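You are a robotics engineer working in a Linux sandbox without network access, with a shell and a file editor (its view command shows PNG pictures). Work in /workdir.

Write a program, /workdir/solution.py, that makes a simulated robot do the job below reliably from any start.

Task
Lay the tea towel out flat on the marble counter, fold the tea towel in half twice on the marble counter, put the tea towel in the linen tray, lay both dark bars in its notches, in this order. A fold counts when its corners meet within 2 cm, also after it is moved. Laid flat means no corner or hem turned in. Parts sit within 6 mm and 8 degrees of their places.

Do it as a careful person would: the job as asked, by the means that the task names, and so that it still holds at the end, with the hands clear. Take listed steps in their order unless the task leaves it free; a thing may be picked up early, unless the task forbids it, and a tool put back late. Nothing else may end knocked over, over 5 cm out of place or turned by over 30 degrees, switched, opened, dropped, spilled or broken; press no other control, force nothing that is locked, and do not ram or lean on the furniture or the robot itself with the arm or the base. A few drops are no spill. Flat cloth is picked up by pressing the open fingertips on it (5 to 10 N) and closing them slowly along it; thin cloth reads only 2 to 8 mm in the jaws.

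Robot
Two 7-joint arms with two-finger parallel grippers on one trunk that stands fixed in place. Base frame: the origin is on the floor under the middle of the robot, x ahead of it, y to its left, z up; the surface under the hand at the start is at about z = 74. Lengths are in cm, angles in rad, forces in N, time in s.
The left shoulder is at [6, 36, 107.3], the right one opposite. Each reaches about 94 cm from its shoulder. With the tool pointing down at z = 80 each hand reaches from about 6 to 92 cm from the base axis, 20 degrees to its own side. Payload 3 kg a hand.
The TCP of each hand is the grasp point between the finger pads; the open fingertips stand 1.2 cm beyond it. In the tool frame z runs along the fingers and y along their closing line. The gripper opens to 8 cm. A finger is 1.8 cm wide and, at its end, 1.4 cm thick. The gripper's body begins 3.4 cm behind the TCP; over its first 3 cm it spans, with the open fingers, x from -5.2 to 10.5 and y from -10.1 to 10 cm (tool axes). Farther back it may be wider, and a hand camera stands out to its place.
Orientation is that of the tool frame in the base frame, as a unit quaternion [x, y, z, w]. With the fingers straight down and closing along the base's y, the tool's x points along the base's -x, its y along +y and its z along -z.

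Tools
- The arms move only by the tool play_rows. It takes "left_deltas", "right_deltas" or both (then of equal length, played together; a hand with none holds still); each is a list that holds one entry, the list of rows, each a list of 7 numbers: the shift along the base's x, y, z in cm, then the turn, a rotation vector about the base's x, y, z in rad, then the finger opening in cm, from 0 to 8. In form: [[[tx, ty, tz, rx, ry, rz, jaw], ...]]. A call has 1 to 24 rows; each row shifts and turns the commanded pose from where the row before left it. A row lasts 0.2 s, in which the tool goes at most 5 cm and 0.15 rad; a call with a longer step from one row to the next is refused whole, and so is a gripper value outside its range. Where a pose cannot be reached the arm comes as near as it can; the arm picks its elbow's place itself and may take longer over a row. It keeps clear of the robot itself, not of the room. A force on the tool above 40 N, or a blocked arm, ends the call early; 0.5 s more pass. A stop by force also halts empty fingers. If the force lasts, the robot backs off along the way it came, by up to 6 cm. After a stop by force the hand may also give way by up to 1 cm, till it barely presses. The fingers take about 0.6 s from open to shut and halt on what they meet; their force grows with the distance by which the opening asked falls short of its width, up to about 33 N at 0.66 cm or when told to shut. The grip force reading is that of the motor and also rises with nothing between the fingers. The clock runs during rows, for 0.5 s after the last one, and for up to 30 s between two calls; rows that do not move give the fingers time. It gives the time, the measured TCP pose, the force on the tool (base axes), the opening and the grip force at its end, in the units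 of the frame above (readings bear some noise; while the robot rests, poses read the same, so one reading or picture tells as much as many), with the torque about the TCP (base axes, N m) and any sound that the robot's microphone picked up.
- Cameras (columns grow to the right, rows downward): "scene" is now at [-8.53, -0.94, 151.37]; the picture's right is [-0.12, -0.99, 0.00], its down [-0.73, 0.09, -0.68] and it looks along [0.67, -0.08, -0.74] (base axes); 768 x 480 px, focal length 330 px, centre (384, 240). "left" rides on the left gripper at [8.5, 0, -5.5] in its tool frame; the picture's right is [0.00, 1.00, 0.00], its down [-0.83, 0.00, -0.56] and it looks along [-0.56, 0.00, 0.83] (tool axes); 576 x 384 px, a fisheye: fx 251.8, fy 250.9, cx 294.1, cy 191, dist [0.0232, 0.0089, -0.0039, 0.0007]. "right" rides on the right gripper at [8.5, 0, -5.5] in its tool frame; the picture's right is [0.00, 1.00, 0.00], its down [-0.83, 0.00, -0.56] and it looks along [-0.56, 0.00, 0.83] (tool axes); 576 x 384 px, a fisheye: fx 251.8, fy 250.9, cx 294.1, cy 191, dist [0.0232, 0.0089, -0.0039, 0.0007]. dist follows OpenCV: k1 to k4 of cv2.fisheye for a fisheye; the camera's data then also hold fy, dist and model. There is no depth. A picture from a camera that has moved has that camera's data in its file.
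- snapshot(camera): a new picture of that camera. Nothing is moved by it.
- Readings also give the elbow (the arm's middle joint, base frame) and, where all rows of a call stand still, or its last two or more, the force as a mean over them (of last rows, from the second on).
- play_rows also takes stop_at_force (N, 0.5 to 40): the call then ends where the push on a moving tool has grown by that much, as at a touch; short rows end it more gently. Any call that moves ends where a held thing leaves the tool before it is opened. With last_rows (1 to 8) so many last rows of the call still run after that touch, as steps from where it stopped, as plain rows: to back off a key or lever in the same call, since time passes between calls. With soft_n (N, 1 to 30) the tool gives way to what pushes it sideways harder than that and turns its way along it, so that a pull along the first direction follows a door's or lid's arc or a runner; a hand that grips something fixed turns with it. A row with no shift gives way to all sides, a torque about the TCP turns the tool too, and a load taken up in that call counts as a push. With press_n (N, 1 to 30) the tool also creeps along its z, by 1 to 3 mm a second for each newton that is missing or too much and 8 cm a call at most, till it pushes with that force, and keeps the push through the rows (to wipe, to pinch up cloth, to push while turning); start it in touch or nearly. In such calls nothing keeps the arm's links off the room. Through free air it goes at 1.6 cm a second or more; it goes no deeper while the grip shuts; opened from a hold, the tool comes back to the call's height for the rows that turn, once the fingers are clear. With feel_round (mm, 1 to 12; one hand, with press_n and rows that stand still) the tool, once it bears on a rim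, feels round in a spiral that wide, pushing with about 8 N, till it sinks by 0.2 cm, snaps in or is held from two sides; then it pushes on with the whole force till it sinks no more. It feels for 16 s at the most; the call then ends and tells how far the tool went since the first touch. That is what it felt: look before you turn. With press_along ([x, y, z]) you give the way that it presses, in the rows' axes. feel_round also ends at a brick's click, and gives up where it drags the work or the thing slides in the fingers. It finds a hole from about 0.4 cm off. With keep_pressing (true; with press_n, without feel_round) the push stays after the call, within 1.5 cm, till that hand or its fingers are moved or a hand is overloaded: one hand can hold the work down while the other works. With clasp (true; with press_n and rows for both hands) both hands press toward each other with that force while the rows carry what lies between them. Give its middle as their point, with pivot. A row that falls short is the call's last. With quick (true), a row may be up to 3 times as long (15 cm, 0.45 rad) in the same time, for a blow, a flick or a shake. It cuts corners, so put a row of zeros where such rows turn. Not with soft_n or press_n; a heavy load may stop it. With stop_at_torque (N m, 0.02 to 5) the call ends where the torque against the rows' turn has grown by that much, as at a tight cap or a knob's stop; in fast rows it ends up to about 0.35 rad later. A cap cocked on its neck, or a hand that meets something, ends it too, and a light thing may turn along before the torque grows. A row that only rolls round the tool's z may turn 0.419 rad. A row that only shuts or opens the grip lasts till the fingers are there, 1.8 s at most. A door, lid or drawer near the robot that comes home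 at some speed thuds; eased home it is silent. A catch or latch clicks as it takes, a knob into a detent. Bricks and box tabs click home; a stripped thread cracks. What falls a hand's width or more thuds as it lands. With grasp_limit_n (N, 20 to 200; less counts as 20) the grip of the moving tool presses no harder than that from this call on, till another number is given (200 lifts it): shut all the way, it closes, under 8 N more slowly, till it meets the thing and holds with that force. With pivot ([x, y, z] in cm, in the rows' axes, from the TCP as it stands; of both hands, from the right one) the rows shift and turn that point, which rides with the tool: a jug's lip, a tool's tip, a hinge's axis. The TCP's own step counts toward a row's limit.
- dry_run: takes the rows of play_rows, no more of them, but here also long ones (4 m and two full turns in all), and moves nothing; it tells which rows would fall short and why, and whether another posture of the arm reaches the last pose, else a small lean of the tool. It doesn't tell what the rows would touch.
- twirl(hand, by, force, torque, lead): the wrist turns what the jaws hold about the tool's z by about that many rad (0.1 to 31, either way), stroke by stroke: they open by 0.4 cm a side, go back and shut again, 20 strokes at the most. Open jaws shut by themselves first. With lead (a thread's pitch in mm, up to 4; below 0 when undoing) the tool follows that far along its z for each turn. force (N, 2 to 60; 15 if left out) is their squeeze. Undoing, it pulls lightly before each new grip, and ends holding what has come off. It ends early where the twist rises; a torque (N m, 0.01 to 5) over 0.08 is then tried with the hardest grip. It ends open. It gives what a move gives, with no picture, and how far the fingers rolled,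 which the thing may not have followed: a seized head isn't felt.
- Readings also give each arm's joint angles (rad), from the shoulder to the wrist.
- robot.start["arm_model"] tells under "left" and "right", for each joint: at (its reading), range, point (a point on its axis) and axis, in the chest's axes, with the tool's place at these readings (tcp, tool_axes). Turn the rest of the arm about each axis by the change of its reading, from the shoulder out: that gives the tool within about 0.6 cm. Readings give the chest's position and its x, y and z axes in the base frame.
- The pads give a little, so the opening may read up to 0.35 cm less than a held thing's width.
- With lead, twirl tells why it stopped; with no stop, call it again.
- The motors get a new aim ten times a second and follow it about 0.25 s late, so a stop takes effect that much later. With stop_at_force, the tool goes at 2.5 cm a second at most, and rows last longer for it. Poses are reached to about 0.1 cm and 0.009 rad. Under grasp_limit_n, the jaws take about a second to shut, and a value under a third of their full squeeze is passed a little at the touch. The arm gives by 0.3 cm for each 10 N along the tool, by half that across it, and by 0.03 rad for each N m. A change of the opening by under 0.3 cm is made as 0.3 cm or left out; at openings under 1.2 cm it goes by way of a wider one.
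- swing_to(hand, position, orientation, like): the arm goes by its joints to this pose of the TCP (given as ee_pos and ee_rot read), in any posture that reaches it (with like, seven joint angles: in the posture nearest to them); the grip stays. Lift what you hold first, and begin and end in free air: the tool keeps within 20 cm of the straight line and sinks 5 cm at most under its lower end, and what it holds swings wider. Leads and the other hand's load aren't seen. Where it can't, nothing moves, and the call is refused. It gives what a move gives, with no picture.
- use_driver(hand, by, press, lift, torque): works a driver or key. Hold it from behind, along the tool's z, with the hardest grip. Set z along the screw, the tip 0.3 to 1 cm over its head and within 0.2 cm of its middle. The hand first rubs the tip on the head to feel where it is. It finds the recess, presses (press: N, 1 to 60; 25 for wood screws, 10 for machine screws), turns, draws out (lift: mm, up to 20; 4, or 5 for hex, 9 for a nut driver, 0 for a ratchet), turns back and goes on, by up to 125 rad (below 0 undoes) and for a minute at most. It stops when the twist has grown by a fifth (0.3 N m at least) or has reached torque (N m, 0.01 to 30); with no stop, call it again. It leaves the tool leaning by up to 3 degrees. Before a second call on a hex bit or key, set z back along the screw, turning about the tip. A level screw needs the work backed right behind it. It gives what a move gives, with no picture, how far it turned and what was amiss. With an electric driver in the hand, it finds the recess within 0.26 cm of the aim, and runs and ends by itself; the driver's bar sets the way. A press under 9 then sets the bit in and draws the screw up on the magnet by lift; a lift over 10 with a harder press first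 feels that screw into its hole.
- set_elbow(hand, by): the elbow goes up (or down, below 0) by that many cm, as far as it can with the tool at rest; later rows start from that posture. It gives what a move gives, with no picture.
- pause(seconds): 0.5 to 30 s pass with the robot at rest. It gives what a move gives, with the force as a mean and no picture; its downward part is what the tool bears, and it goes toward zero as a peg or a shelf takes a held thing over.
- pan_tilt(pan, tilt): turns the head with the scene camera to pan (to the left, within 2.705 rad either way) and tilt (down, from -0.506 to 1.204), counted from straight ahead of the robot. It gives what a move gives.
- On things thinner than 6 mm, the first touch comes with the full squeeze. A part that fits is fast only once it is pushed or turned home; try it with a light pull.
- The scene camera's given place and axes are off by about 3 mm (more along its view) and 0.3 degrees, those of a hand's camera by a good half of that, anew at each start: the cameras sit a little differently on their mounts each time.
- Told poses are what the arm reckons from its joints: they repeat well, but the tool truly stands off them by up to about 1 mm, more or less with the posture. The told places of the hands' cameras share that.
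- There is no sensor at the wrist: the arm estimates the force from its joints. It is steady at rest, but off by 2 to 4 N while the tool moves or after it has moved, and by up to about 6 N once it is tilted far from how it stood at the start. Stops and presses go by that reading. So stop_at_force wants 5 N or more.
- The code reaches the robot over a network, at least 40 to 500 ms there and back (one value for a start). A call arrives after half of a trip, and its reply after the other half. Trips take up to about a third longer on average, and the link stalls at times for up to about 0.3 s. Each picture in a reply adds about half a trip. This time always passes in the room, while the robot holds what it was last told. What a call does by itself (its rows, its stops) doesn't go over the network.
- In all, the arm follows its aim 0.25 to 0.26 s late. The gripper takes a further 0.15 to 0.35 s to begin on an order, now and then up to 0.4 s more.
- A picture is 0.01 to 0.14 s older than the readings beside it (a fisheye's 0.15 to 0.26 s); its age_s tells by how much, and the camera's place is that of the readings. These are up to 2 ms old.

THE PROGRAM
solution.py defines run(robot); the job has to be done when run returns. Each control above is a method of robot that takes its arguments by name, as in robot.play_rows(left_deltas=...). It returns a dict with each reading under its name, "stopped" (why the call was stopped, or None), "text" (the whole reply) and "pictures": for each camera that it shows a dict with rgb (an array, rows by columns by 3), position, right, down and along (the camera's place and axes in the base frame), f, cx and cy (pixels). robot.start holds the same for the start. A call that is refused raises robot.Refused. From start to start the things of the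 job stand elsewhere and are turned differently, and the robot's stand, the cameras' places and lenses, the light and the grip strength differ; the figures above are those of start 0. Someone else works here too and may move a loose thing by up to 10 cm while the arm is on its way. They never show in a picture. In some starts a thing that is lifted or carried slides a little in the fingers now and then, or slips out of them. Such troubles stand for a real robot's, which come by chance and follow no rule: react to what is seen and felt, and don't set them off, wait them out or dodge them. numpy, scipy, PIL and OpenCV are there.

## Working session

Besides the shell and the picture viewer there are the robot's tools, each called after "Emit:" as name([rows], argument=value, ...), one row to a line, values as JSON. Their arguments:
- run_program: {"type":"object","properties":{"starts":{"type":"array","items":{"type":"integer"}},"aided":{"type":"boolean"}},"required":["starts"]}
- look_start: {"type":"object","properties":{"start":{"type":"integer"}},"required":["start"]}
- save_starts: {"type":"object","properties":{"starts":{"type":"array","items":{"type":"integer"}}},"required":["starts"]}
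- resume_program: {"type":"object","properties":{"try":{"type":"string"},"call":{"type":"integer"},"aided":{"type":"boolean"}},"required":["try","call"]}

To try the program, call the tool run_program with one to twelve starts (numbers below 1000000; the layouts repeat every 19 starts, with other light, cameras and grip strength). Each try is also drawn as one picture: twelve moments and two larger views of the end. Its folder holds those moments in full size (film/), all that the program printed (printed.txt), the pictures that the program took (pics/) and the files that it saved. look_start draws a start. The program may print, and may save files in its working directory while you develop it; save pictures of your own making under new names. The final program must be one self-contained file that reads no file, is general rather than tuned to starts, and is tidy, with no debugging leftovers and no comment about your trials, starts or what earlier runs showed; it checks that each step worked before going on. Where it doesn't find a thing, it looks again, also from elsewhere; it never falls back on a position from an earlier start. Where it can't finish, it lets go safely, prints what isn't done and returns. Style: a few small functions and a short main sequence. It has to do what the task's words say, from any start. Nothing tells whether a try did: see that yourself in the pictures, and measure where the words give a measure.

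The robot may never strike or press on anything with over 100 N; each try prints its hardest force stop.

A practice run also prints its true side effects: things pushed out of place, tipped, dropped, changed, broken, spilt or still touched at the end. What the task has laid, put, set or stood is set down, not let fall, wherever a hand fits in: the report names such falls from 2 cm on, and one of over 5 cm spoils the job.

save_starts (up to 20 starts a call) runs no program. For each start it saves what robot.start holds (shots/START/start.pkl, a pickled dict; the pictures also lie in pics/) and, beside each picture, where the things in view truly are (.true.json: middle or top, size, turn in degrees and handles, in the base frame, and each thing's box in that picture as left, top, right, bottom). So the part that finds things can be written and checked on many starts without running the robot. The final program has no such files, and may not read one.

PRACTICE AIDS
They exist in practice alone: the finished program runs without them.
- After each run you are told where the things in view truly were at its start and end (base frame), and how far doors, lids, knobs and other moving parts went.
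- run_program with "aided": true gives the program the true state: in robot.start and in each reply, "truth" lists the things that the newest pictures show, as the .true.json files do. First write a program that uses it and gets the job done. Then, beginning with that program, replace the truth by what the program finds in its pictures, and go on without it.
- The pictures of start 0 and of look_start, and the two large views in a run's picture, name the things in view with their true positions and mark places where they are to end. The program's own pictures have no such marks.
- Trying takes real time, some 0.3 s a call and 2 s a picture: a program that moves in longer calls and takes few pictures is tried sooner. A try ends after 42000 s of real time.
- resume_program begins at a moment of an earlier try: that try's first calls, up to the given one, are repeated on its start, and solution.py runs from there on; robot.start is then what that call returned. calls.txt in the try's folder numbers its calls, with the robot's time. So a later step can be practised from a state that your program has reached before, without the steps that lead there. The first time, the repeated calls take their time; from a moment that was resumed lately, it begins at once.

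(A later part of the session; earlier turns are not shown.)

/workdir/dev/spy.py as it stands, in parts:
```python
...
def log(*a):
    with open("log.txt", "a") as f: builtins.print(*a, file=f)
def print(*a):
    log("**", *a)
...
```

View /workdir/v/a.png

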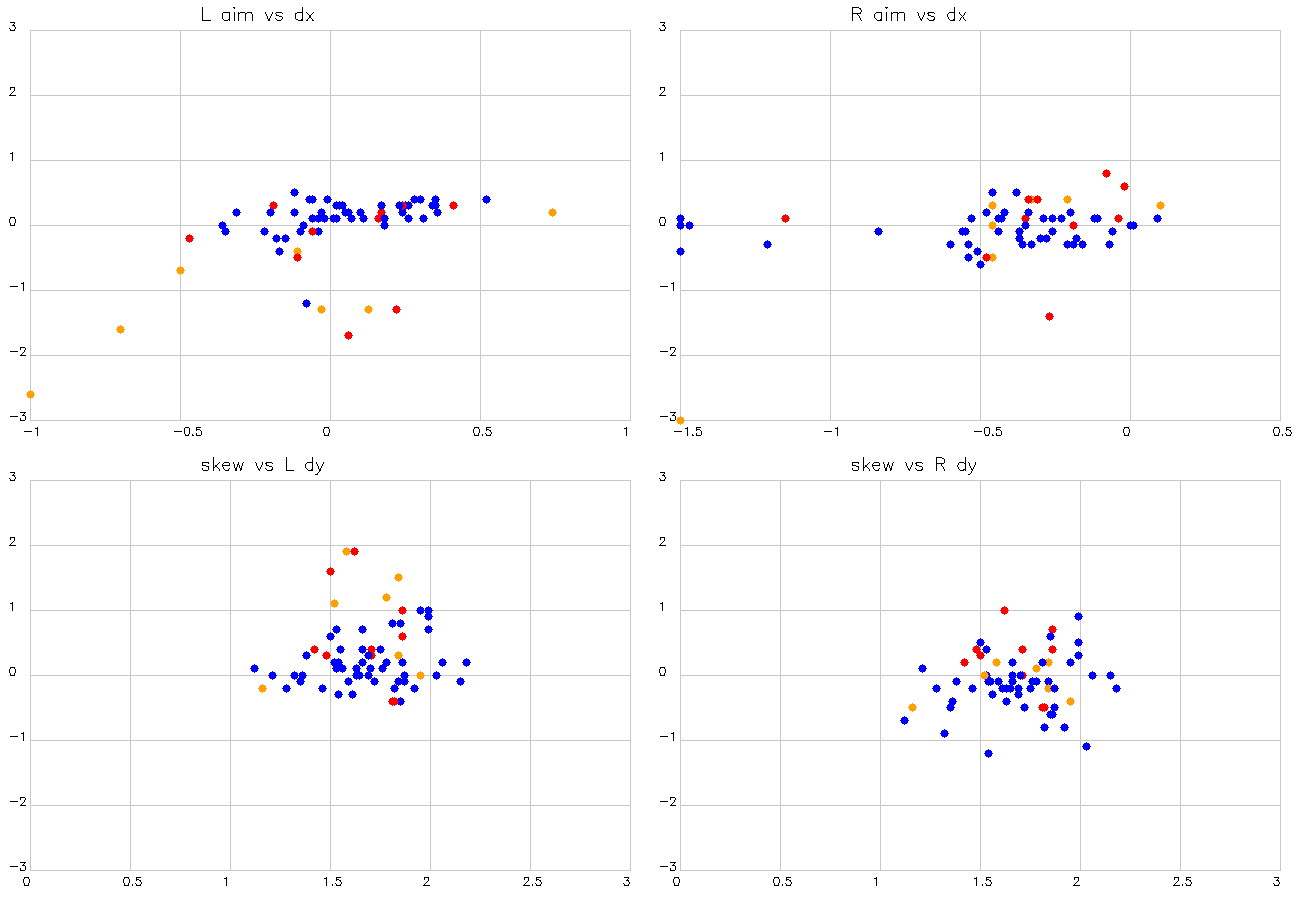

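```bash
cd /workdir && cat > dev/lapq2.py <<'E'
import sys,glob,numpy as np
rows=[]
for run in sys.argv[1:]:
  for d in sorted(glob.glob(f'runs/{int(run):03d}_start*')):
    n=0;lf=0;sm=0;un=0
    for l in open(d+'/log.txt'):
        w=l.split()
        if l[0].isdigit():
            if w[2].endswith('lay_flat>rest'): lf+=1;sm=un=0
            if 'smooth' in w[2] and 'press' in w[2]: sm+=1
            if 'unskew' in w[2] and 'press' in w[2]: un+=1
        if l.startswith('   fit_sheet'): Q=np.array(eval(w[-1])); sk=float(w[4]); tips=w[10]; U=w[2]
        if l.startswith('   flat'): S=np.array(eval(w[1])); reds=''.join(w[2:])
        if l.startswith('   peek strip'):
            P=np.array(eval(w[2]))
            nl,nr,fr,fl=Q
            ax=(nl+fl-nr-fr); ax/=np.linalg.norm(ax)
            rows.append((d[5:],lf,un,reds,sk,(fl-nl)@ax,(fr-nr)@ax,(P[3]-P[2])[1],(P[0]-P[1])[1],(P[3]-P[2])[0],(P[0]-P[1])[0],tips,U,(S[:,2]-74).round(1)))
for r in sorted(rows,key=lambda r:r[7]): print('%s lf%d un%d %s sk %.1f  hemL %+.1f hemR %+.1f -> dy %+.1f %+.1f dx %+.1f %+.1f %s U%s %s'%r)
A=np.array([r[4:11] for r in rows])
for name,y in (('L',3),('R',4)):
  for cols in ([0],[1],[2],[1,2]):
    X=np.c_[np.ones(len(A)),A[:,cols]]; c=np.linalg.lstsq(X,A[:,y],rcond=None)[0]; print(name,cols,c.round(2),(A[:,y]-X@c).std().round(2),A[:,y].std().round(2))
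E
python dev/lapq2.py 82 83 84 86 88
```

```text
084_start370 lf1 un1 (1,0) sk 1.9  hemL +1.1 hemR +2.6 -> dy -0.4 -0.6 dx +0.3 -0.3 [-0.5,-1.1,0.1,1.0] U1.22 [ 0.1 -2.2 -0.8  0.7]
088_start501 lf2 un1 (0,1) sk 1.8  hemL +2.0 hemR +1.6 -> dy -0.4 -0.5 dx -1.3 +0.4 [-0.1,-0.2,0.1,-0.2] U1.03 [0.1 0.1 0.1 0.1]
088_start501 lf3 un1 (0,1) sk 1.8  hemL +1.6 hemR +2.0 -> dy -0.4 -0.5 dx -1.7 +0.4 [-0.2,-0.2,0.1,-0.2] U0.98 [0.1 0.2 0.1 0.1]
086_start425 lf1 un1 (1,0) sk 1.6  hemL +1.6 hemR +1.6 -> dy -0.3 -0.2 dx +0.1 +0.2 [-0.2,0.1,-0.2,0.3] U0.92 [0.1 0.1 0.1 0.1]
088_start514 lf1 un1 (1,0) sk 1.5  hemL +1.4 hemR +1.6 -> dy -0.3 -1.2 dx -1.2 +0.1 [0.3,0.2,-0.3,0.2] U0.91 [0.2 0.1 0.1 0.2]
082_start332 lf1 un5 (1,1) sk 1.2  hemL -0.2 hemR +2.6 -> dy -0.2 -0.5 dx -2.6 -3.1 [-1.4,-1.3,-0.8,0.3] U1.21 [0.1 0.8 0.  0.7]
082_start339 lf1 un1 (1,0) sk 1.9  hemL +1.2 hemR +2.6 -> dy -0.2 -0.8 dx +0.4 +0.0 [-0.2,-0.5,-0.1,0.5] U0.89 [0.1 1.2 0.1 0.1]
082_start341 lf1 un1 (1,0) sk 1.8  hemL +1.8 hemR +1.9 -> dy -0.2 -0.8 dx +0.1 -0.1 [-0.1,0.1,-0.2,0.2] U1.05 [0.3 0.1 0.3 0.1]
088_start494 lf1 un1 (1,0) sk 1.5  hemL +0.7 hemR +2.3 -> dy -0.2 -0.2 dx +0.1 -0.2 [-0.2,-0.2,-0.1,0.3] U0.78 [0.1 0.1 0.8 0.1]
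083_start346 lf1 un2 (1,0) sk 1.3  hemL +1.2 hemR +1.3 -> dy -0.2 -0.2 dx +0.1 +0.1 [-0.2,-0.2,-0.2,0.1] U0.82 [0.4 0.2 0.1 0.1]
086_start400 lf1 un2 (1,0) sk 1.4  hemL +1.5 hemR +1.2 -> dy -0.1 -0.5 dx +0.2 -0.2 [-0.1,-0.0,-0.1,0.2] U0.94 [0.1 0.1 0.7 1. ]
086_start412 lf1 un1 (1,0) sk 1.9  hemL +1.7 hemR +2.1 -> dy -0.1 -0.2 dx +0.4 -0.4 [-0.2,-0.0,-0.1,-0.0] U1.01 [0.1 0.1 0.1 0.5]
083_start359 lf1 un1 (1,0) sk 1.8  hemL +1.3 hemR +2.3 -> dy -0.1 -0.1 dx +0.3 -0.2 [-0.4,-0.3,0.1,0.3] U0.74 [0.1 0.2 0.1 0.1]
086_start408 lf1 un1 (1,0) sk 2.1  hemL +1.5 hemR +2.8 -> dy -0.1 +0.0 dx +0.5 +0.0 [-0.5,-0.8,0.1,0.6] U1.36 [ 0.1 -2.5 -1.2  0.7]
086_start419 lf1 un1 (1,0) sk 1.7  hemL +1.7 hemR +1.6 -> dy -0.1 -0.5 dx +0.1 +0.5 [-0.1,-0.1,-0.3,0.4] U0.64 [0.1 0.4 0.1 0.1]
086_start438 lf1 un1 (1,0) sk 1.6  hemL +1.2 hemR +1.8 -> dy -0.1 -0.1 dx +0.1 -0.3 [-0.2,-0.0,0.1,0.3] U0.88 [0.1 0.2 0.2 0.3]
082_start323 lf1 un1 (1,0) sk 1.6  hemL +1.6 hemR +1.7 -> dy +0.0 -0.2 dx +0.2 -0.3 [-0.5,0.1,-0.1,0.1] U0.84 [0.1 0.8 0.8 0.1]
083_start343 lf1 un2 (1,0) sk 1.4  hemL +0.9 hemR +1.8 -> dy +0.0 -0.4 dx -0.1 -0.3 [0.1,-0.2,-0.2,0.4] U1.14 [0.1 1.2 0.7 0.7]
084_start376 lf1 un2 (1,0) sk 1.2  hemL +0.9 hemR +1.7 -> dy +0.0 +0.1 dx +0.3 +0.2 [-0.1,-0.1,-0.3,0.1] U0.69 [0.8 0.1 0.1 0.1]
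086_start427 lf1 un1 (1,0) sk 2.0  hemL +2.0 hemR +2.1 -> dy +0.0 -1.1 dx +0.2 -0.4 [-0.5,-0.5,-0.1,0.6] U1.07 [ 0.1 -2.2 -0.1  0.2]
086_start444 lf1 un1 (1,0) sk 1.6  hemL +1.6 hemR +1.6 -> dy +0.0 -0.4 dx +0.2 -0.3 [-0.1,-0.2,-0.2,0.2] U0.62 [0.2 0.2 0.1 0.1]
086_start482 lf1 un3 (1,0) sk 1.3  hemL +1.6 hemR +1.1 -> dy +0.0 -0.9 dx +0.3 +0.1 [0.0,0.1,0.1,0.3] U0.80 [0.1 0.6 0.3 0.1]
088_start501 lf1 un1 (0,1) sk 1.9  hemL +2.6 hemR +1.3 -> dy +0.0 -0.4 dx -1.3 +0.0 [-0.0,0.4,0.0,-0.2] U1.05 [0.3 0.1 0.4 0.2]
088_start510 lf1 un1 (1,0) sk 1.9  hemL +1.5 hemR +2.1 -> dy +0.0 -0.5 dx -0.2 +0.2 [-0.1,-0.4,0.2,0.6] U1.14 [0.1 0.8 1.2 0.1]
088_start539 lf1 un1 (1,0) sk 1.7  hemL +1.3 hemR +2.0 -> dy +0.0 -0.3 dx +0.3 -0.6 [0.0,0.0,0.0,0.4] U1.22 [0.1 0.1 0.6 0.1]
084_start375 lf1 un1 (1,0) sk 1.6  hemL +1.4 hemR +1.8 -> dy +0.1 -0.3 dx +0.1 -0.1 [-0.1,-0.3,-0.1,0.6] U1.00 [0.1 0.1 1.1 0.1]
083_start347 lf1 un1 (1,0) sk 1.7  hemL +1.2 hemR +2.2 -> dy +0.1 +0.0 dx +0.4 -0.3 [-0.3,-0.1,-0.4,0.0] U0.74 [1.  0.1 0.1 0.1]
084_start364 lf1 un1 (1,0) sk 1.6  hemL +1.6 hemR +1.8 -> dy +0.1 -0.2 dx +0.3 +0.2 [-0.2,0.1,0.1,0.3] U0.69 [0.1 0.1 0.5 0.1]
084_start366 lf1 un1 (1,0) sk 1.5  hemL +1.2 hemR +1.9 -> dy +0.1 +0.0 dx +0.3 +0.1 [-0.4,-0.1,0.2,0.3] U0.73 [0.3 0.1 0.7 0.2]
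082_start328 lf1 un1 (1,0) sk 1.8  hemL +1.5 hemR +2.0 -> dy +0.1 -0.1 dx +0.4 -0.1 [-0.3,-0.2,-0.1,0.1] U0.61 [0.1 0.2 0.1 0.1]
083_start348 lf1 un3 (1,0) sk 1.1  hemL +1.5 hemR +0.8 -> dy +0.1 -0.7 dx +0.3 +0.5 [-0.2,-0.1,-0.2,0.2] U0.59 [0.1 0.7 0.8 0.1]
084_start361 lf1 un1 (1,0) sk 1.5  hemL +0.9 hemR +2.2 -> dy +0.2 -0.1 dx +0.4 -0.1 [-0.0,0.0,-0.1,0.1] U1.01 [0.1 0.1 1.  0.8]
082_start324 lf2 un1 (1,0) sk 2.1  hemL +1.3 hemR +2.6 -> dy +0.2 +0.0 dx +0.2 -0.3 [0.2,-0.1,0.1,0.1] U1.04 [0.1 0.2 0.6 0.9]
083_start342 lf1 un1 (1,0) sk 1.7  hemL +1.3 hemR +1.9 -> dy +0.2 -0.1 dx -0.2 -0.3 [-0.0,-0.0,0.1,0.2] U0.73 [0.1 0.1 1.1 0.2]
084_start393 lf1 un1 (1,0) sk 1.8  hemL +1.3 hemR +2.1 -> dy +0.2 -0.1 dx -0.1 +0.1 [0.1,-0.2,-0.1,0.4] U0.90 [0.1 0.2 1.2 0.3]
088_start502 lf1 un3 (1,0) sk 1.5  hemL +1.2 hemR +1.8 -> dy +0.2 +0.0 dx +0.4 +0.0 [-0.2,-0.8,-0.6,0.3] U0.75 [0.7 0.6 0.4 0.1]
088_start503 lf1 un1 (1,0) sk 1.9  hemL +1.9 hemR +1.8 -> dy +0.2 -0.6 dx +0.4 +0.1 [0.0,-0.3,-0.1,0.8] U1.33 [ 0.1 -2.7  0.1  0.1]
088_start507 lf1 un1 (1,0) sk 2.2  hemL +1.5 hemR +2.8 -> dy +0.2 -0.2 dx +0.1 -0.2 [-0.1,-0.4,-0.2,-0.1] U0.76 [0.1 0.1 1.1 0.6]
084_start367 lf1 un1 (1,0) sk 1.8  hemL +1.9 hemR +1.5 -> dy +0.3 -0.2 dx +0.2 -0.5 [-0.3,0.0,-0.2,-0.6] U0.90 [0.1 1.2 0.1 1.4]
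084_start364 lf2 un1 (1,0) sk 1.7  hemL +1.5 hemR +2.0 -> dy +0.3 +0.4 dx +0.1 +0.1 [-0.3,-0.5,0.3,-0.1] U0.73 [0.1 0.1 0.3 0.1]
088_start494 lf2 un1 (1,0) sk 1.5  hemL +1.4 hemR +1.7 -> dy +0.3 +0.4 dx +0.3 +0.0 [-0.3,-0.2,0.1,0.3] U0.68 [0.1 0.1 0.3 0.1]
088_start520 lf1 un1 (1,0) sk 1.7  hemL +1.8 hemR +1.6 -> dy +0.3 -0.2 dx +0.3 -0.2 [0.0,-0.1,-0.1,0.2] U0.88 [0.2 0.1 0.6 0.3]
083_start357 lf1 un2 (1,0) sk 1.4  hemL +1.3 hemR +1.6 -> dy +0.3 -0.1 dx +0.2 -0.1 [-0.2,-0.1,-0.0,0.3] U0.70 [0.1 0.1 0.1 0.1]
083_start354 lf1 un1 (1,0) sk 1.6  hemL +0.8 hemR +2.2 -> dy +0.4 -0.1 dx +0.2 -0.5 [0.0,-0.0,-0.1,-0.1] U0.86 [0.1 0.1 1.1 0.9]
082_start326 lf1 un1 (1,0) sk 1.8  hemL +1.9 hemR +1.7 -> dy +0.4 -0.2 dx +0.0 +0.1 [0.3,-0.2,-0.2,0.4] U0.97 [0.3 0.2 1.3 0.2]
084_start367 lf2 un2 (1,0) sk 1.4  hemL +1.5 hemR +1.4 -> dy +0.4 +0.2 dx +0.3 -0.5 [-0.1,-0.2,-0.1,-0.2] U0.72 [0.1 1.  0.1 0.8]
082_start336 lf1 un1 (1,0) sk 1.7  hemL +1.6 hemR +1.6 -> dy +0.4 +0.0 dx -0.1 +0.1 [0.1,-0.2,0.2,0.2] U0.77 [0.1 0.1 1.3 0.5]
082_start339 lf3 un1 (1,0) sk 1.7  hemL +1.4 hemR +2.1 -> dy +0.4 +0.0 dx +0.2 +0.6 [-0.2,-0.6,0.1,0.1] U0.80 [0.1 0.5 0.1 0.1]
082_start341 lf4 un1 (1,1) sk 1.9  hemL +1.5 hemR +2.1 -> dy +0.6 +0.7 dx +0.3 +0.8 [-0.1,-0.2,-0.2,-0.1] U1.00 [0.5 0.4 0.6 0.2]
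083_start344 lf1 un1 (1,1) sk 1.5  hemL +1.8 hemR +1.2 -> dy +0.6 +0.5 dx +0.0 +0.0 [0.1,-0.1,-0.9,-0.4] U1.02 [1.9 0.1 0.1 1. ]
082_start334 lf1 un1 (1,0) sk 1.7  hemL +1.6 hemR +1.6 -> dy +0.7 +0.2 dx +0.2 -0.1 [0.1,-0.1,-0.2,0.2] U0.65 [0.1 0.1 0.1 0.1]
084_start371 lf1 un1 (1,1) sk 2.0  hemL +1.9 hemR +2.0 -> dy +0.7 +0.3 dx +0.3 +0.1 [0.2,-0.3,-0.5,-0.5] U0.91 [0.1 0.1 0.3 0.7]
086_start446 lf1 un1 (1,1) sk 1.5  hemL +0.8 hemR +2.2 -> dy +0.7 +0.4 dx -0.4 -0.1 [-0.7,-0.3,-0.5,-0.2] U0.81 [ 0.1 -1.3 -0.5  0.1]
084_start374 lf1 un2 (1,1) sk 1.9  hemL +2.1 hemR +1.4 -> dy +0.8 +0.6 dx +0.1 +0.1 [-0.0,-0.1,-0.1,-0.4] U0.66 [0.1 0.1 0.1 0.8]
088_start505 lf1 un1 (1,1) sk 1.8  hemL +2.4 hemR +1.3 -> dy +0.8 +0.2 dx +0.0 +0.0 [-0.1,-0.1,-0.1,-0.2] U0.88 [0.3 0.9 0.1 0.9]
083_start351 lf1 un1 (1,1) sk 2.0  hemL +1.7 hemR +2.5 -> dy +0.9 +0.5 dx -0.1 +0.0 [-0.5,-1.0,-0.8,-0.4] U0.41 [ 0.6 -2.6 -0.9  1.1]
083_start345 lf1 un1 (1,1) sk 1.9  hemL +2.2 hemR +1.8 -> dy +1.0 +0.2 dx +0.1 +0.1 [-0.2,-0.5,-0.0,-0.4] U0.66 [0.1 1.3 1.  1. ]
084_start362 lf1 un1 (1,1) sk 2.0  hemL +2.0 hemR +2.0 -> dy +1.0 +0.9 dx +0.2 -0.3 [-0.2,-0.3,-0.0,-0.6] U0.68 [0.1 0.1 0.1 1.2]
086_start446 lf2 un1 (1,1) sk 1.9  hemL +1.1 hemR +2.6 -> dy +1.0 +0.4 dx -0.2 +0.1 [0.2,-1.0,-0.5,-0.1] U0.56 [ 0.2 -1.4 -0.7  0.5]
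088_start509 lf2 un1 (1,1) sk 1.5  hemL +1.5 hemR +1.6 -> dy +1.1 +0.0 dx -1.3 +0.4 [-0.2,0.1,-0.3,0.3] U0.72 [0.9 0.8 0.9 0.1]
082_start338 lf2 un1 (1,1) sk 1.8  hemL +2.6 hemR +1.1 -> dy +1.2 +0.1 dx -0.4 +0.4 [1.0,-0.2,0.0,-0.8] U1.23 [0.1 0.8 0.7 1. ]
086_start406 lf1 un1 (1,1) sk 1.8  hemL +2.5 hemR +1.2 -> dy +1.5 +0.2 dx -0.7 +0.3 [0.2,-0.2,-0.7,-0.2] U1.02 [0.4 0.3 0.1 0.8]
086_start482 lf2 un2 (0,0) sk 1.5  hemL +1.7 hemR +1.3 -> dy +1.6 +0.3 dx -0.5 +0.1 [0.5,-0.3,-0.5,0.0] U1.07 [1.3 0.8 0.1 0.3]
082_start330 lf1 un1 (1,1) sk 1.6  hemL +1.1 hemR +2.1 -> dy +1.9 +0.2 dx -1.6 +0.3 [0.4,-0.3,-0.3,-0.4] U1.06 [0.1 0.9 0.1 0.7]
088_start514 lf4 un1 (0,0) sk 1.6  hemL +2.4 hemR +0.7 -> dy +1.9 +1.0 dx -0.1 -1.4 [0.3,0.2,-0.6,-0.3] U1.36 [1.6 0.2 1.3 0.8]
L [0] [-0.07  0.22] 0.53 0.53
L [1] [-0.32  0.41] 0.49 0.53
L [2] [ 0.89 -0.32] 0.51 0.53
L [1, 2] [ 0.01  0.35 -0.13] 0.49 0.53
R [0] [-0.47  0.22] 0.43 0.43
R [1] [-0.33  0.15] 0.43 0.43
R [2] [-0.   -0.05] 0.43 0.43
R [1, 2] [-0.44  0.17  0.04] 0.43 0.43
```

```bash
cd /workdir && cat dev/skq.py; grep -l "peek strip" runs/*/log.txt | sed 's/_start.*//' | uniq -c; grep -h "^   flat" runs/07[0-9]*/log.txt runs/08[01]*/log.txt | head -5; ls runs | sed 's/_start.*//' | uniq | tail -30 | tr '\n' ' '
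```

```text
import sys,glob,re,numpy as np
rows=[]
for run in sys.argv[1:]:
  for d in sorted(glob.glob(f'runs/{int(run):03d}_start*')):
    sk=[]; first=False; pulls=0; last=''
    for l in open(d+'/log.txt'):
        w=l.split()
        if 'lay_flat>rest' in l: sk=[]; pulls=0
        if 'unskew>' in l and 'unskew>' not in last: pulls+=1
        if l[0].isdigit(): last=l
        if l.startswith('   fit_sheet'): sk.append(float(w[4]))
        if l.startswith('   peek strip'): P=np.array(eval(w[2])); first=True
        if l.startswith('   peek swing') and first:
            Q=np.array(eval(w[2])); first=False
            rows.append((sk[0],sk[-1],pulls,P[3,1]-P[2,1],P[0,1]-P[1,1],Q[2,1]-Q[3,1],Q[2,0]-Q[3,0],int(d[-3:])))
R=np.array(sorted(rows))
for r in R: print('nat %+.1f final %.1f pulls %d  Ldy %+.1f Rdy %+.1f split y %+.1f x %+.1f  s%d'%tuple(r))
for c,n in ((3,'Ldy'),(5,'split')):
    A=np.c_[np.ones(len(R)),R[:,0],R[:,1]-1.7]; k=np.linalg.lstsq(A,R[:,c],rcond=None)[0]; print(n,k.round(2),(A@k-R[:,c]).std().round(2))
     12 runs/081
     11 runs/082
     11 runs/083
     11 runs/084
     11 runs/086
     11 runs/088
   flat [[82.2,-15.7,74.1],[47.5,-15.2,74.1],[48.6,29.5,75.1],[83.1,29.2,74.1]] (1, 0)
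   flat [[76.7,-11.3,74.1],[42.2,-10.7,74.1],[44.1,33.7,75.3],[78.9,33.6,74.2]] (1, 0)
   flat [[75.4,-10.0,74.1],[40.3,-10.4,74.1],[41.1,34.7,74.6],[76.3,35.0,74.1]] (1, 0)
   flat [[75.6,-13.7,75.3],[41.3,-13.3,74.1],[42.3,30.7,74.8],[77.4,31.1,74.1]] (1, 0)
   flat [[76.3,-13.6,75.2],[41.6,-13.7,74.1],[42.2,30.9,74.3],[77.8,31.6,74.1]] (1, 0)
059 060 061 062 063 064 065 066 067 068 069 070 071 072 073 074 075 076 077 078 079 080 081 082 083 084 085 086 087 088 
```

```bash
cd /workdir && python dev/skq.py 81 82 83 84 86 88 | tail -80 | cut -c1-90 | awk 'NR%1==0' | head -90; grep -h "^   flat" runs/081*/log.txt | awk '{print $3$4}' | tr '\n' ' '; for r in 073 074 075 076 077 079 080; do echo == $r; d=$(ls -d runs/${r}_* | head -1); grep -v "^[0-9]" $d/log.txt | grep -v "^      " | awk '{print $1}' | sort | uniq -c | tr '\n' ' '; echo; done
```

```text
nat -2.9 final 2.0 pulls 1  Ldy +0.0 Rdy -1.1 split y -0.3 x +0.2  s427
nat -2.6 final 1.9 pulls 1  Ldy +0.2 Rdy -0.6 split y -0.3 x +0.0  s503
nat -2.4 final 2.1 pulls 1  Ldy -0.1 Rdy +0.0 split y -1.2 x +0.2  s408
nat -2.2 final 1.2 pulls 5  Ldy -0.2 Rdy -0.5 split y -0.6 x +2.8  s332
nat -2.2 final 1.9 pulls 1  Ldy -0.4 Rdy -0.6 split y -0.9 x +0.1  s370
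nat -1.7 final 1.6 pulls 1  Ldy +0.1 Rdy -0.2 split y -1.3 x +0.8  s364
nat -1.7 final 1.8 pulls 1  Ldy -0.2 Rdy -0.8 split y -1.1 x +0.3  s341
nat -1.5 final 1.6 pulls 1  Ldy -0.3 Rdy -0.2 split y -1.4 x +0.5  s425
nat -1.4 final 1.7 pulls 1  Ldy +0.1 Rdy +0.0 split y -0.6 x -0.2  s347
nat -1.4 final 1.6 pulls 1  Ldy +0.0 Rdy -0.2 split y -1.0 x +0.3  s323
nat -1.4 final 1.8 pulls 1  Ldy +0.2 Rdy -0.1 split y -0.8 x +0.3  s393
nat -1.4 final 1.9 pulls 1  Ldy -0.1 Rdy -0.2 split y -1.2 x +0.3  s412
nat -1.3 final 1.4 pulls 2  Ldy +0.3 Rdy -0.1 split y -1.3 x +1.1  s357
nat -1.3 final 1.8 pulls 1  Ldy -0.1 Rdy -0.1 split y -1.0 x +0.3  s359
nat -1.3 final 1.2 pulls 2  Ldy +0.0 Rdy +0.1 split y -0.9 x +0.0  s376
nat -1.3 final 1.3 pulls 2  Ldy -0.2 Rdy -0.2 split y -1.3 x +0.9  s346
nat -1.2 final 1.9 pulls 1  Ldy -0.2 Rdy -0.8 split y -1.5 x +0.6  s339
nat -1.2 final 1.7 pulls 1  Ldy +0.3 Rdy -0.2 split y -1.0 x +0.3  s520
nat -1.1 final 1.4 pulls 2  Ldy -0.1 Rdy -0.5 split y -0.7 x -0.3  s400
nat -1.1 final 1.6 pulls 1  Ldy +0.1 Rdy -0.3 split y -0.6 x -0.2  s375
nat -1.1 final 1.7 pulls 1  Ldy -0.1 Rdy -0.5 split y -0.9 x +0.1  s419
nat -1.1 final 1.9 pulls 1  Ldy +0.0 Rdy -0.4 split y -1.1 x +1.6  s501
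nat -1.1 final 1.4 pulls 2  Ldy +0.0 Rdy -0.4 split y -0.8 x +0.0  s343
nat -1.1 final 1.7 pulls 1  Ldy +0.0 Rdy -0.3 split y -1.2 x +0.5  s539
nat -1.0 final 2.2 pulls 1  Ldy +0.2 Rdy -0.2 split y -0.8 x +0.3  s507
nat -1.0 final 1.5 pulls 3  Ldy +0.2 Rdy +0.0 split y -0.4 x -0.2  s502
nat -0.9 final 1.6 pulls 1  Ldy -0.1 Rdy -0.1 split y -1.2 x +0.8  s438
nat -0.9 final 1.3 pulls 3  Ldy +0.0 Rdy -0.9 split y -1.3 x +0.7  s482
nat -0.9 final 1.1 pulls 3  Ldy +0.1 Rdy -0.7 split y -0.9 x +0.2  s348
nat -0.9 final 1.8 pulls 1  Ldy -0.4 Rdy -0.5 split y -1.6 x +2.3  s501
nat -0.9 final 1.5 pulls 1  Ldy -0.2 Rdy -0.2 split y -1.6 x +1.0  s494
nat -0.9 final 2.0 pulls 1  Ldy +0.9 Rdy +0.5 split y +0.9 x +0.1  s351
nat -0.9 final 1.9 pulls 1  Ldy +0.0 Rdy -0.5 split y -1.3 x +0.9  s510
nat -0.9 final 1.7 pulls 1  Ldy +0.7 Rdy +0.2 split y +0.0 x +0.0  s334
nat -0.9 final 1.8 pulls 1  Ldy +0.1 Rdy -0.1 split y -1.1 x +0.4  s328
nat -0.8 final 1.5 pulls 1  Ldy +0.1 Rdy +0.0 split y -0.7 x +0.0  s366
nat -0.8 final 1.6 pulls 1  Ldy +0.0 Rdy -0.4 split y -0.5 x +0.0  s444
nat -0.8 final 1.5 pulls 1  Ldy -0.3 Rdy -1.2 split y -1.7 x +1.5  s514
nat -0.8 final 1.5 pulls 1  Ldy +0.2 Rdy -0.1 split y -0.8 x +0.0  s361
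nat -0.8 final 1.8 pulls 1  Ldy +0.4 Rdy -0.2 split y -0.3 x +0.0  s326
nat -0.7 final 1.8 pulls 1  Ldy +0.3 Rdy -0.2 split y -1.7 x -0.2  s367
nat -0.7 final 1.6 pulls 1  Ldy +0.4 Rdy -0.1 split y -1.6 x +0.5  s354
nat -0.6 final 1.5 pulls 1  Ldy +0.7 Rdy +0.4 split y +0.7 x +0.4  s446
nat -0.6 final 1.7 pulls 1  Ldy +0.2 Rdy -0.1 split y -1.1 x +0.9  s342
nat -0.6 final 1.5 pulls 1  Ldy +1.1 Rdy +0.0 split y +0.6 x +1.7  s509
nat -0.5 final 1.5 pulls 1  Ldy +0.6 Rdy +0.5 split y +0.3 x +0.1  s344
nat -0.5 final 1.7 pulls 1  Ldy +0.4 Rdy +0.0 split y -0.7 x -0.1  s336
nat -0.3 final 1.8 pulls 1  Ldy +0.8 Rdy +0.2 split y +0.6 x +0.3  s505
nat -0.2 final 1.8 pulls 1  Ldy +1.5 Rdy +0.2 split y +1.4 x +0.8  s406
nat -0.2 final 1.4 pulls 2  Ldy +0.4 Rdy +0.2 split y -0.7 x -0.3  s367
nat -0.2 final 1.5 pulls 2  Ldy +1.6 Rdy +0.3 split y +0.7 x +0.4  s482
nat -0.1 final 1.9 pulls 2  Ldy +0.8 Rdy +0.6 split y +0.2 x +0.7  s374
nat +0.0 final 1.9 pulls 1  Ldy +0.6 Rdy +0.7 split y +0.6 x +0.2  s341
nat +0.0 final 1.7 pulls 1  Ldy +0.4 Rdy +0.0 split y -0.3 x +0.2  s339
nat +0.1 final 1.7 pulls 1  Ldy +0.3 Rdy +0.4 split y -1.1 x +0.8  s364
nat +0.2 final 1.9 pulls 1  Ldy +1.0 Rdy +0.4 split y +1.0 x +0.2  s446
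nat +0.2 final 1.5 pulls 1  Ldy +0.3 Rdy +0.4 split y -0.4 x +0.1  s494
nat +0.2 final 1.6 pulls 1  Ldy +1.9 Rdy +0.2 split y +1.6 x +1.4  s330
nat +0.2 final 2.0 pulls 1  Ldy +0.7 Rdy +0.3 split y +0.6 x +0.0  s371
nat +0.3 final 2.0 pulls 1  Ldy +1.0 Rdy +0.9 split y +0.6 x +0.0  s362
nat +0.3 final 1.9 pulls 1  Ldy +1.0 Rdy +0.2 split y +0.5 x +0.3  s345
nat +0.3 final 2.1 pulls 1  Ldy +0.2 Rdy +0.0 split y -0.7 x -0.3  s324
nat +0.4 final 1.6 pulls 1  Ldy +1.9 Rdy +1.0 split y +1.4 x +0.1  s514
nat +0.8 final 1.8 pulls 1  Ldy -0.4 Rdy -0.5 split y -1.7 x +2.0  s501
nat +1.0 final 1.8 pulls 1  Ldy +1.2 Rdy +0.1 split y +0.6 x +0.6  s338
Ldy [0.63 0.4  0.14] 0.43
split [-0.13  0.49  0.43] 0.75
(1,0) (1,0) (1,0) (1,0) (1,0) (1,1) (1,0) (1,0) (1,0) (1,0) (1,0) (1,0) (1,0) (1,0) (1,0) == 073

== 074

== 075
      1 **       2 bar_shift       4 corners      12 find_boxes       2 fit_box       2 fit_pack       3 fit_sheet       7 in_order       1 lies_on_top       2 pack       1 survey 
== 076
      1 **       7 corners       1 fit_sheet       3 in_order       2 lies_on_top       1 survey 
== 077
      2 fit_pack       2 in_order       2 pack 
== 079
      2 fit_pack       2 in_order       2 pack 
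== 080
      2 chest       1 head       1 left_ee_pos:       1 left_ee_rot:       1 left_elbow:       1 left_force:       1 left_grip_force:       1 left_joint       1 left_mean       1 left_moment:       1 left_opening:       1 opening       1 right       1 right_ee_pos:       1 right_ee_rot:       1 right_elbow:       1 right_force:       1 right_grip_force:       1 right_joint       1 right_mean       1 right_moment:       1 right_opening: 
```

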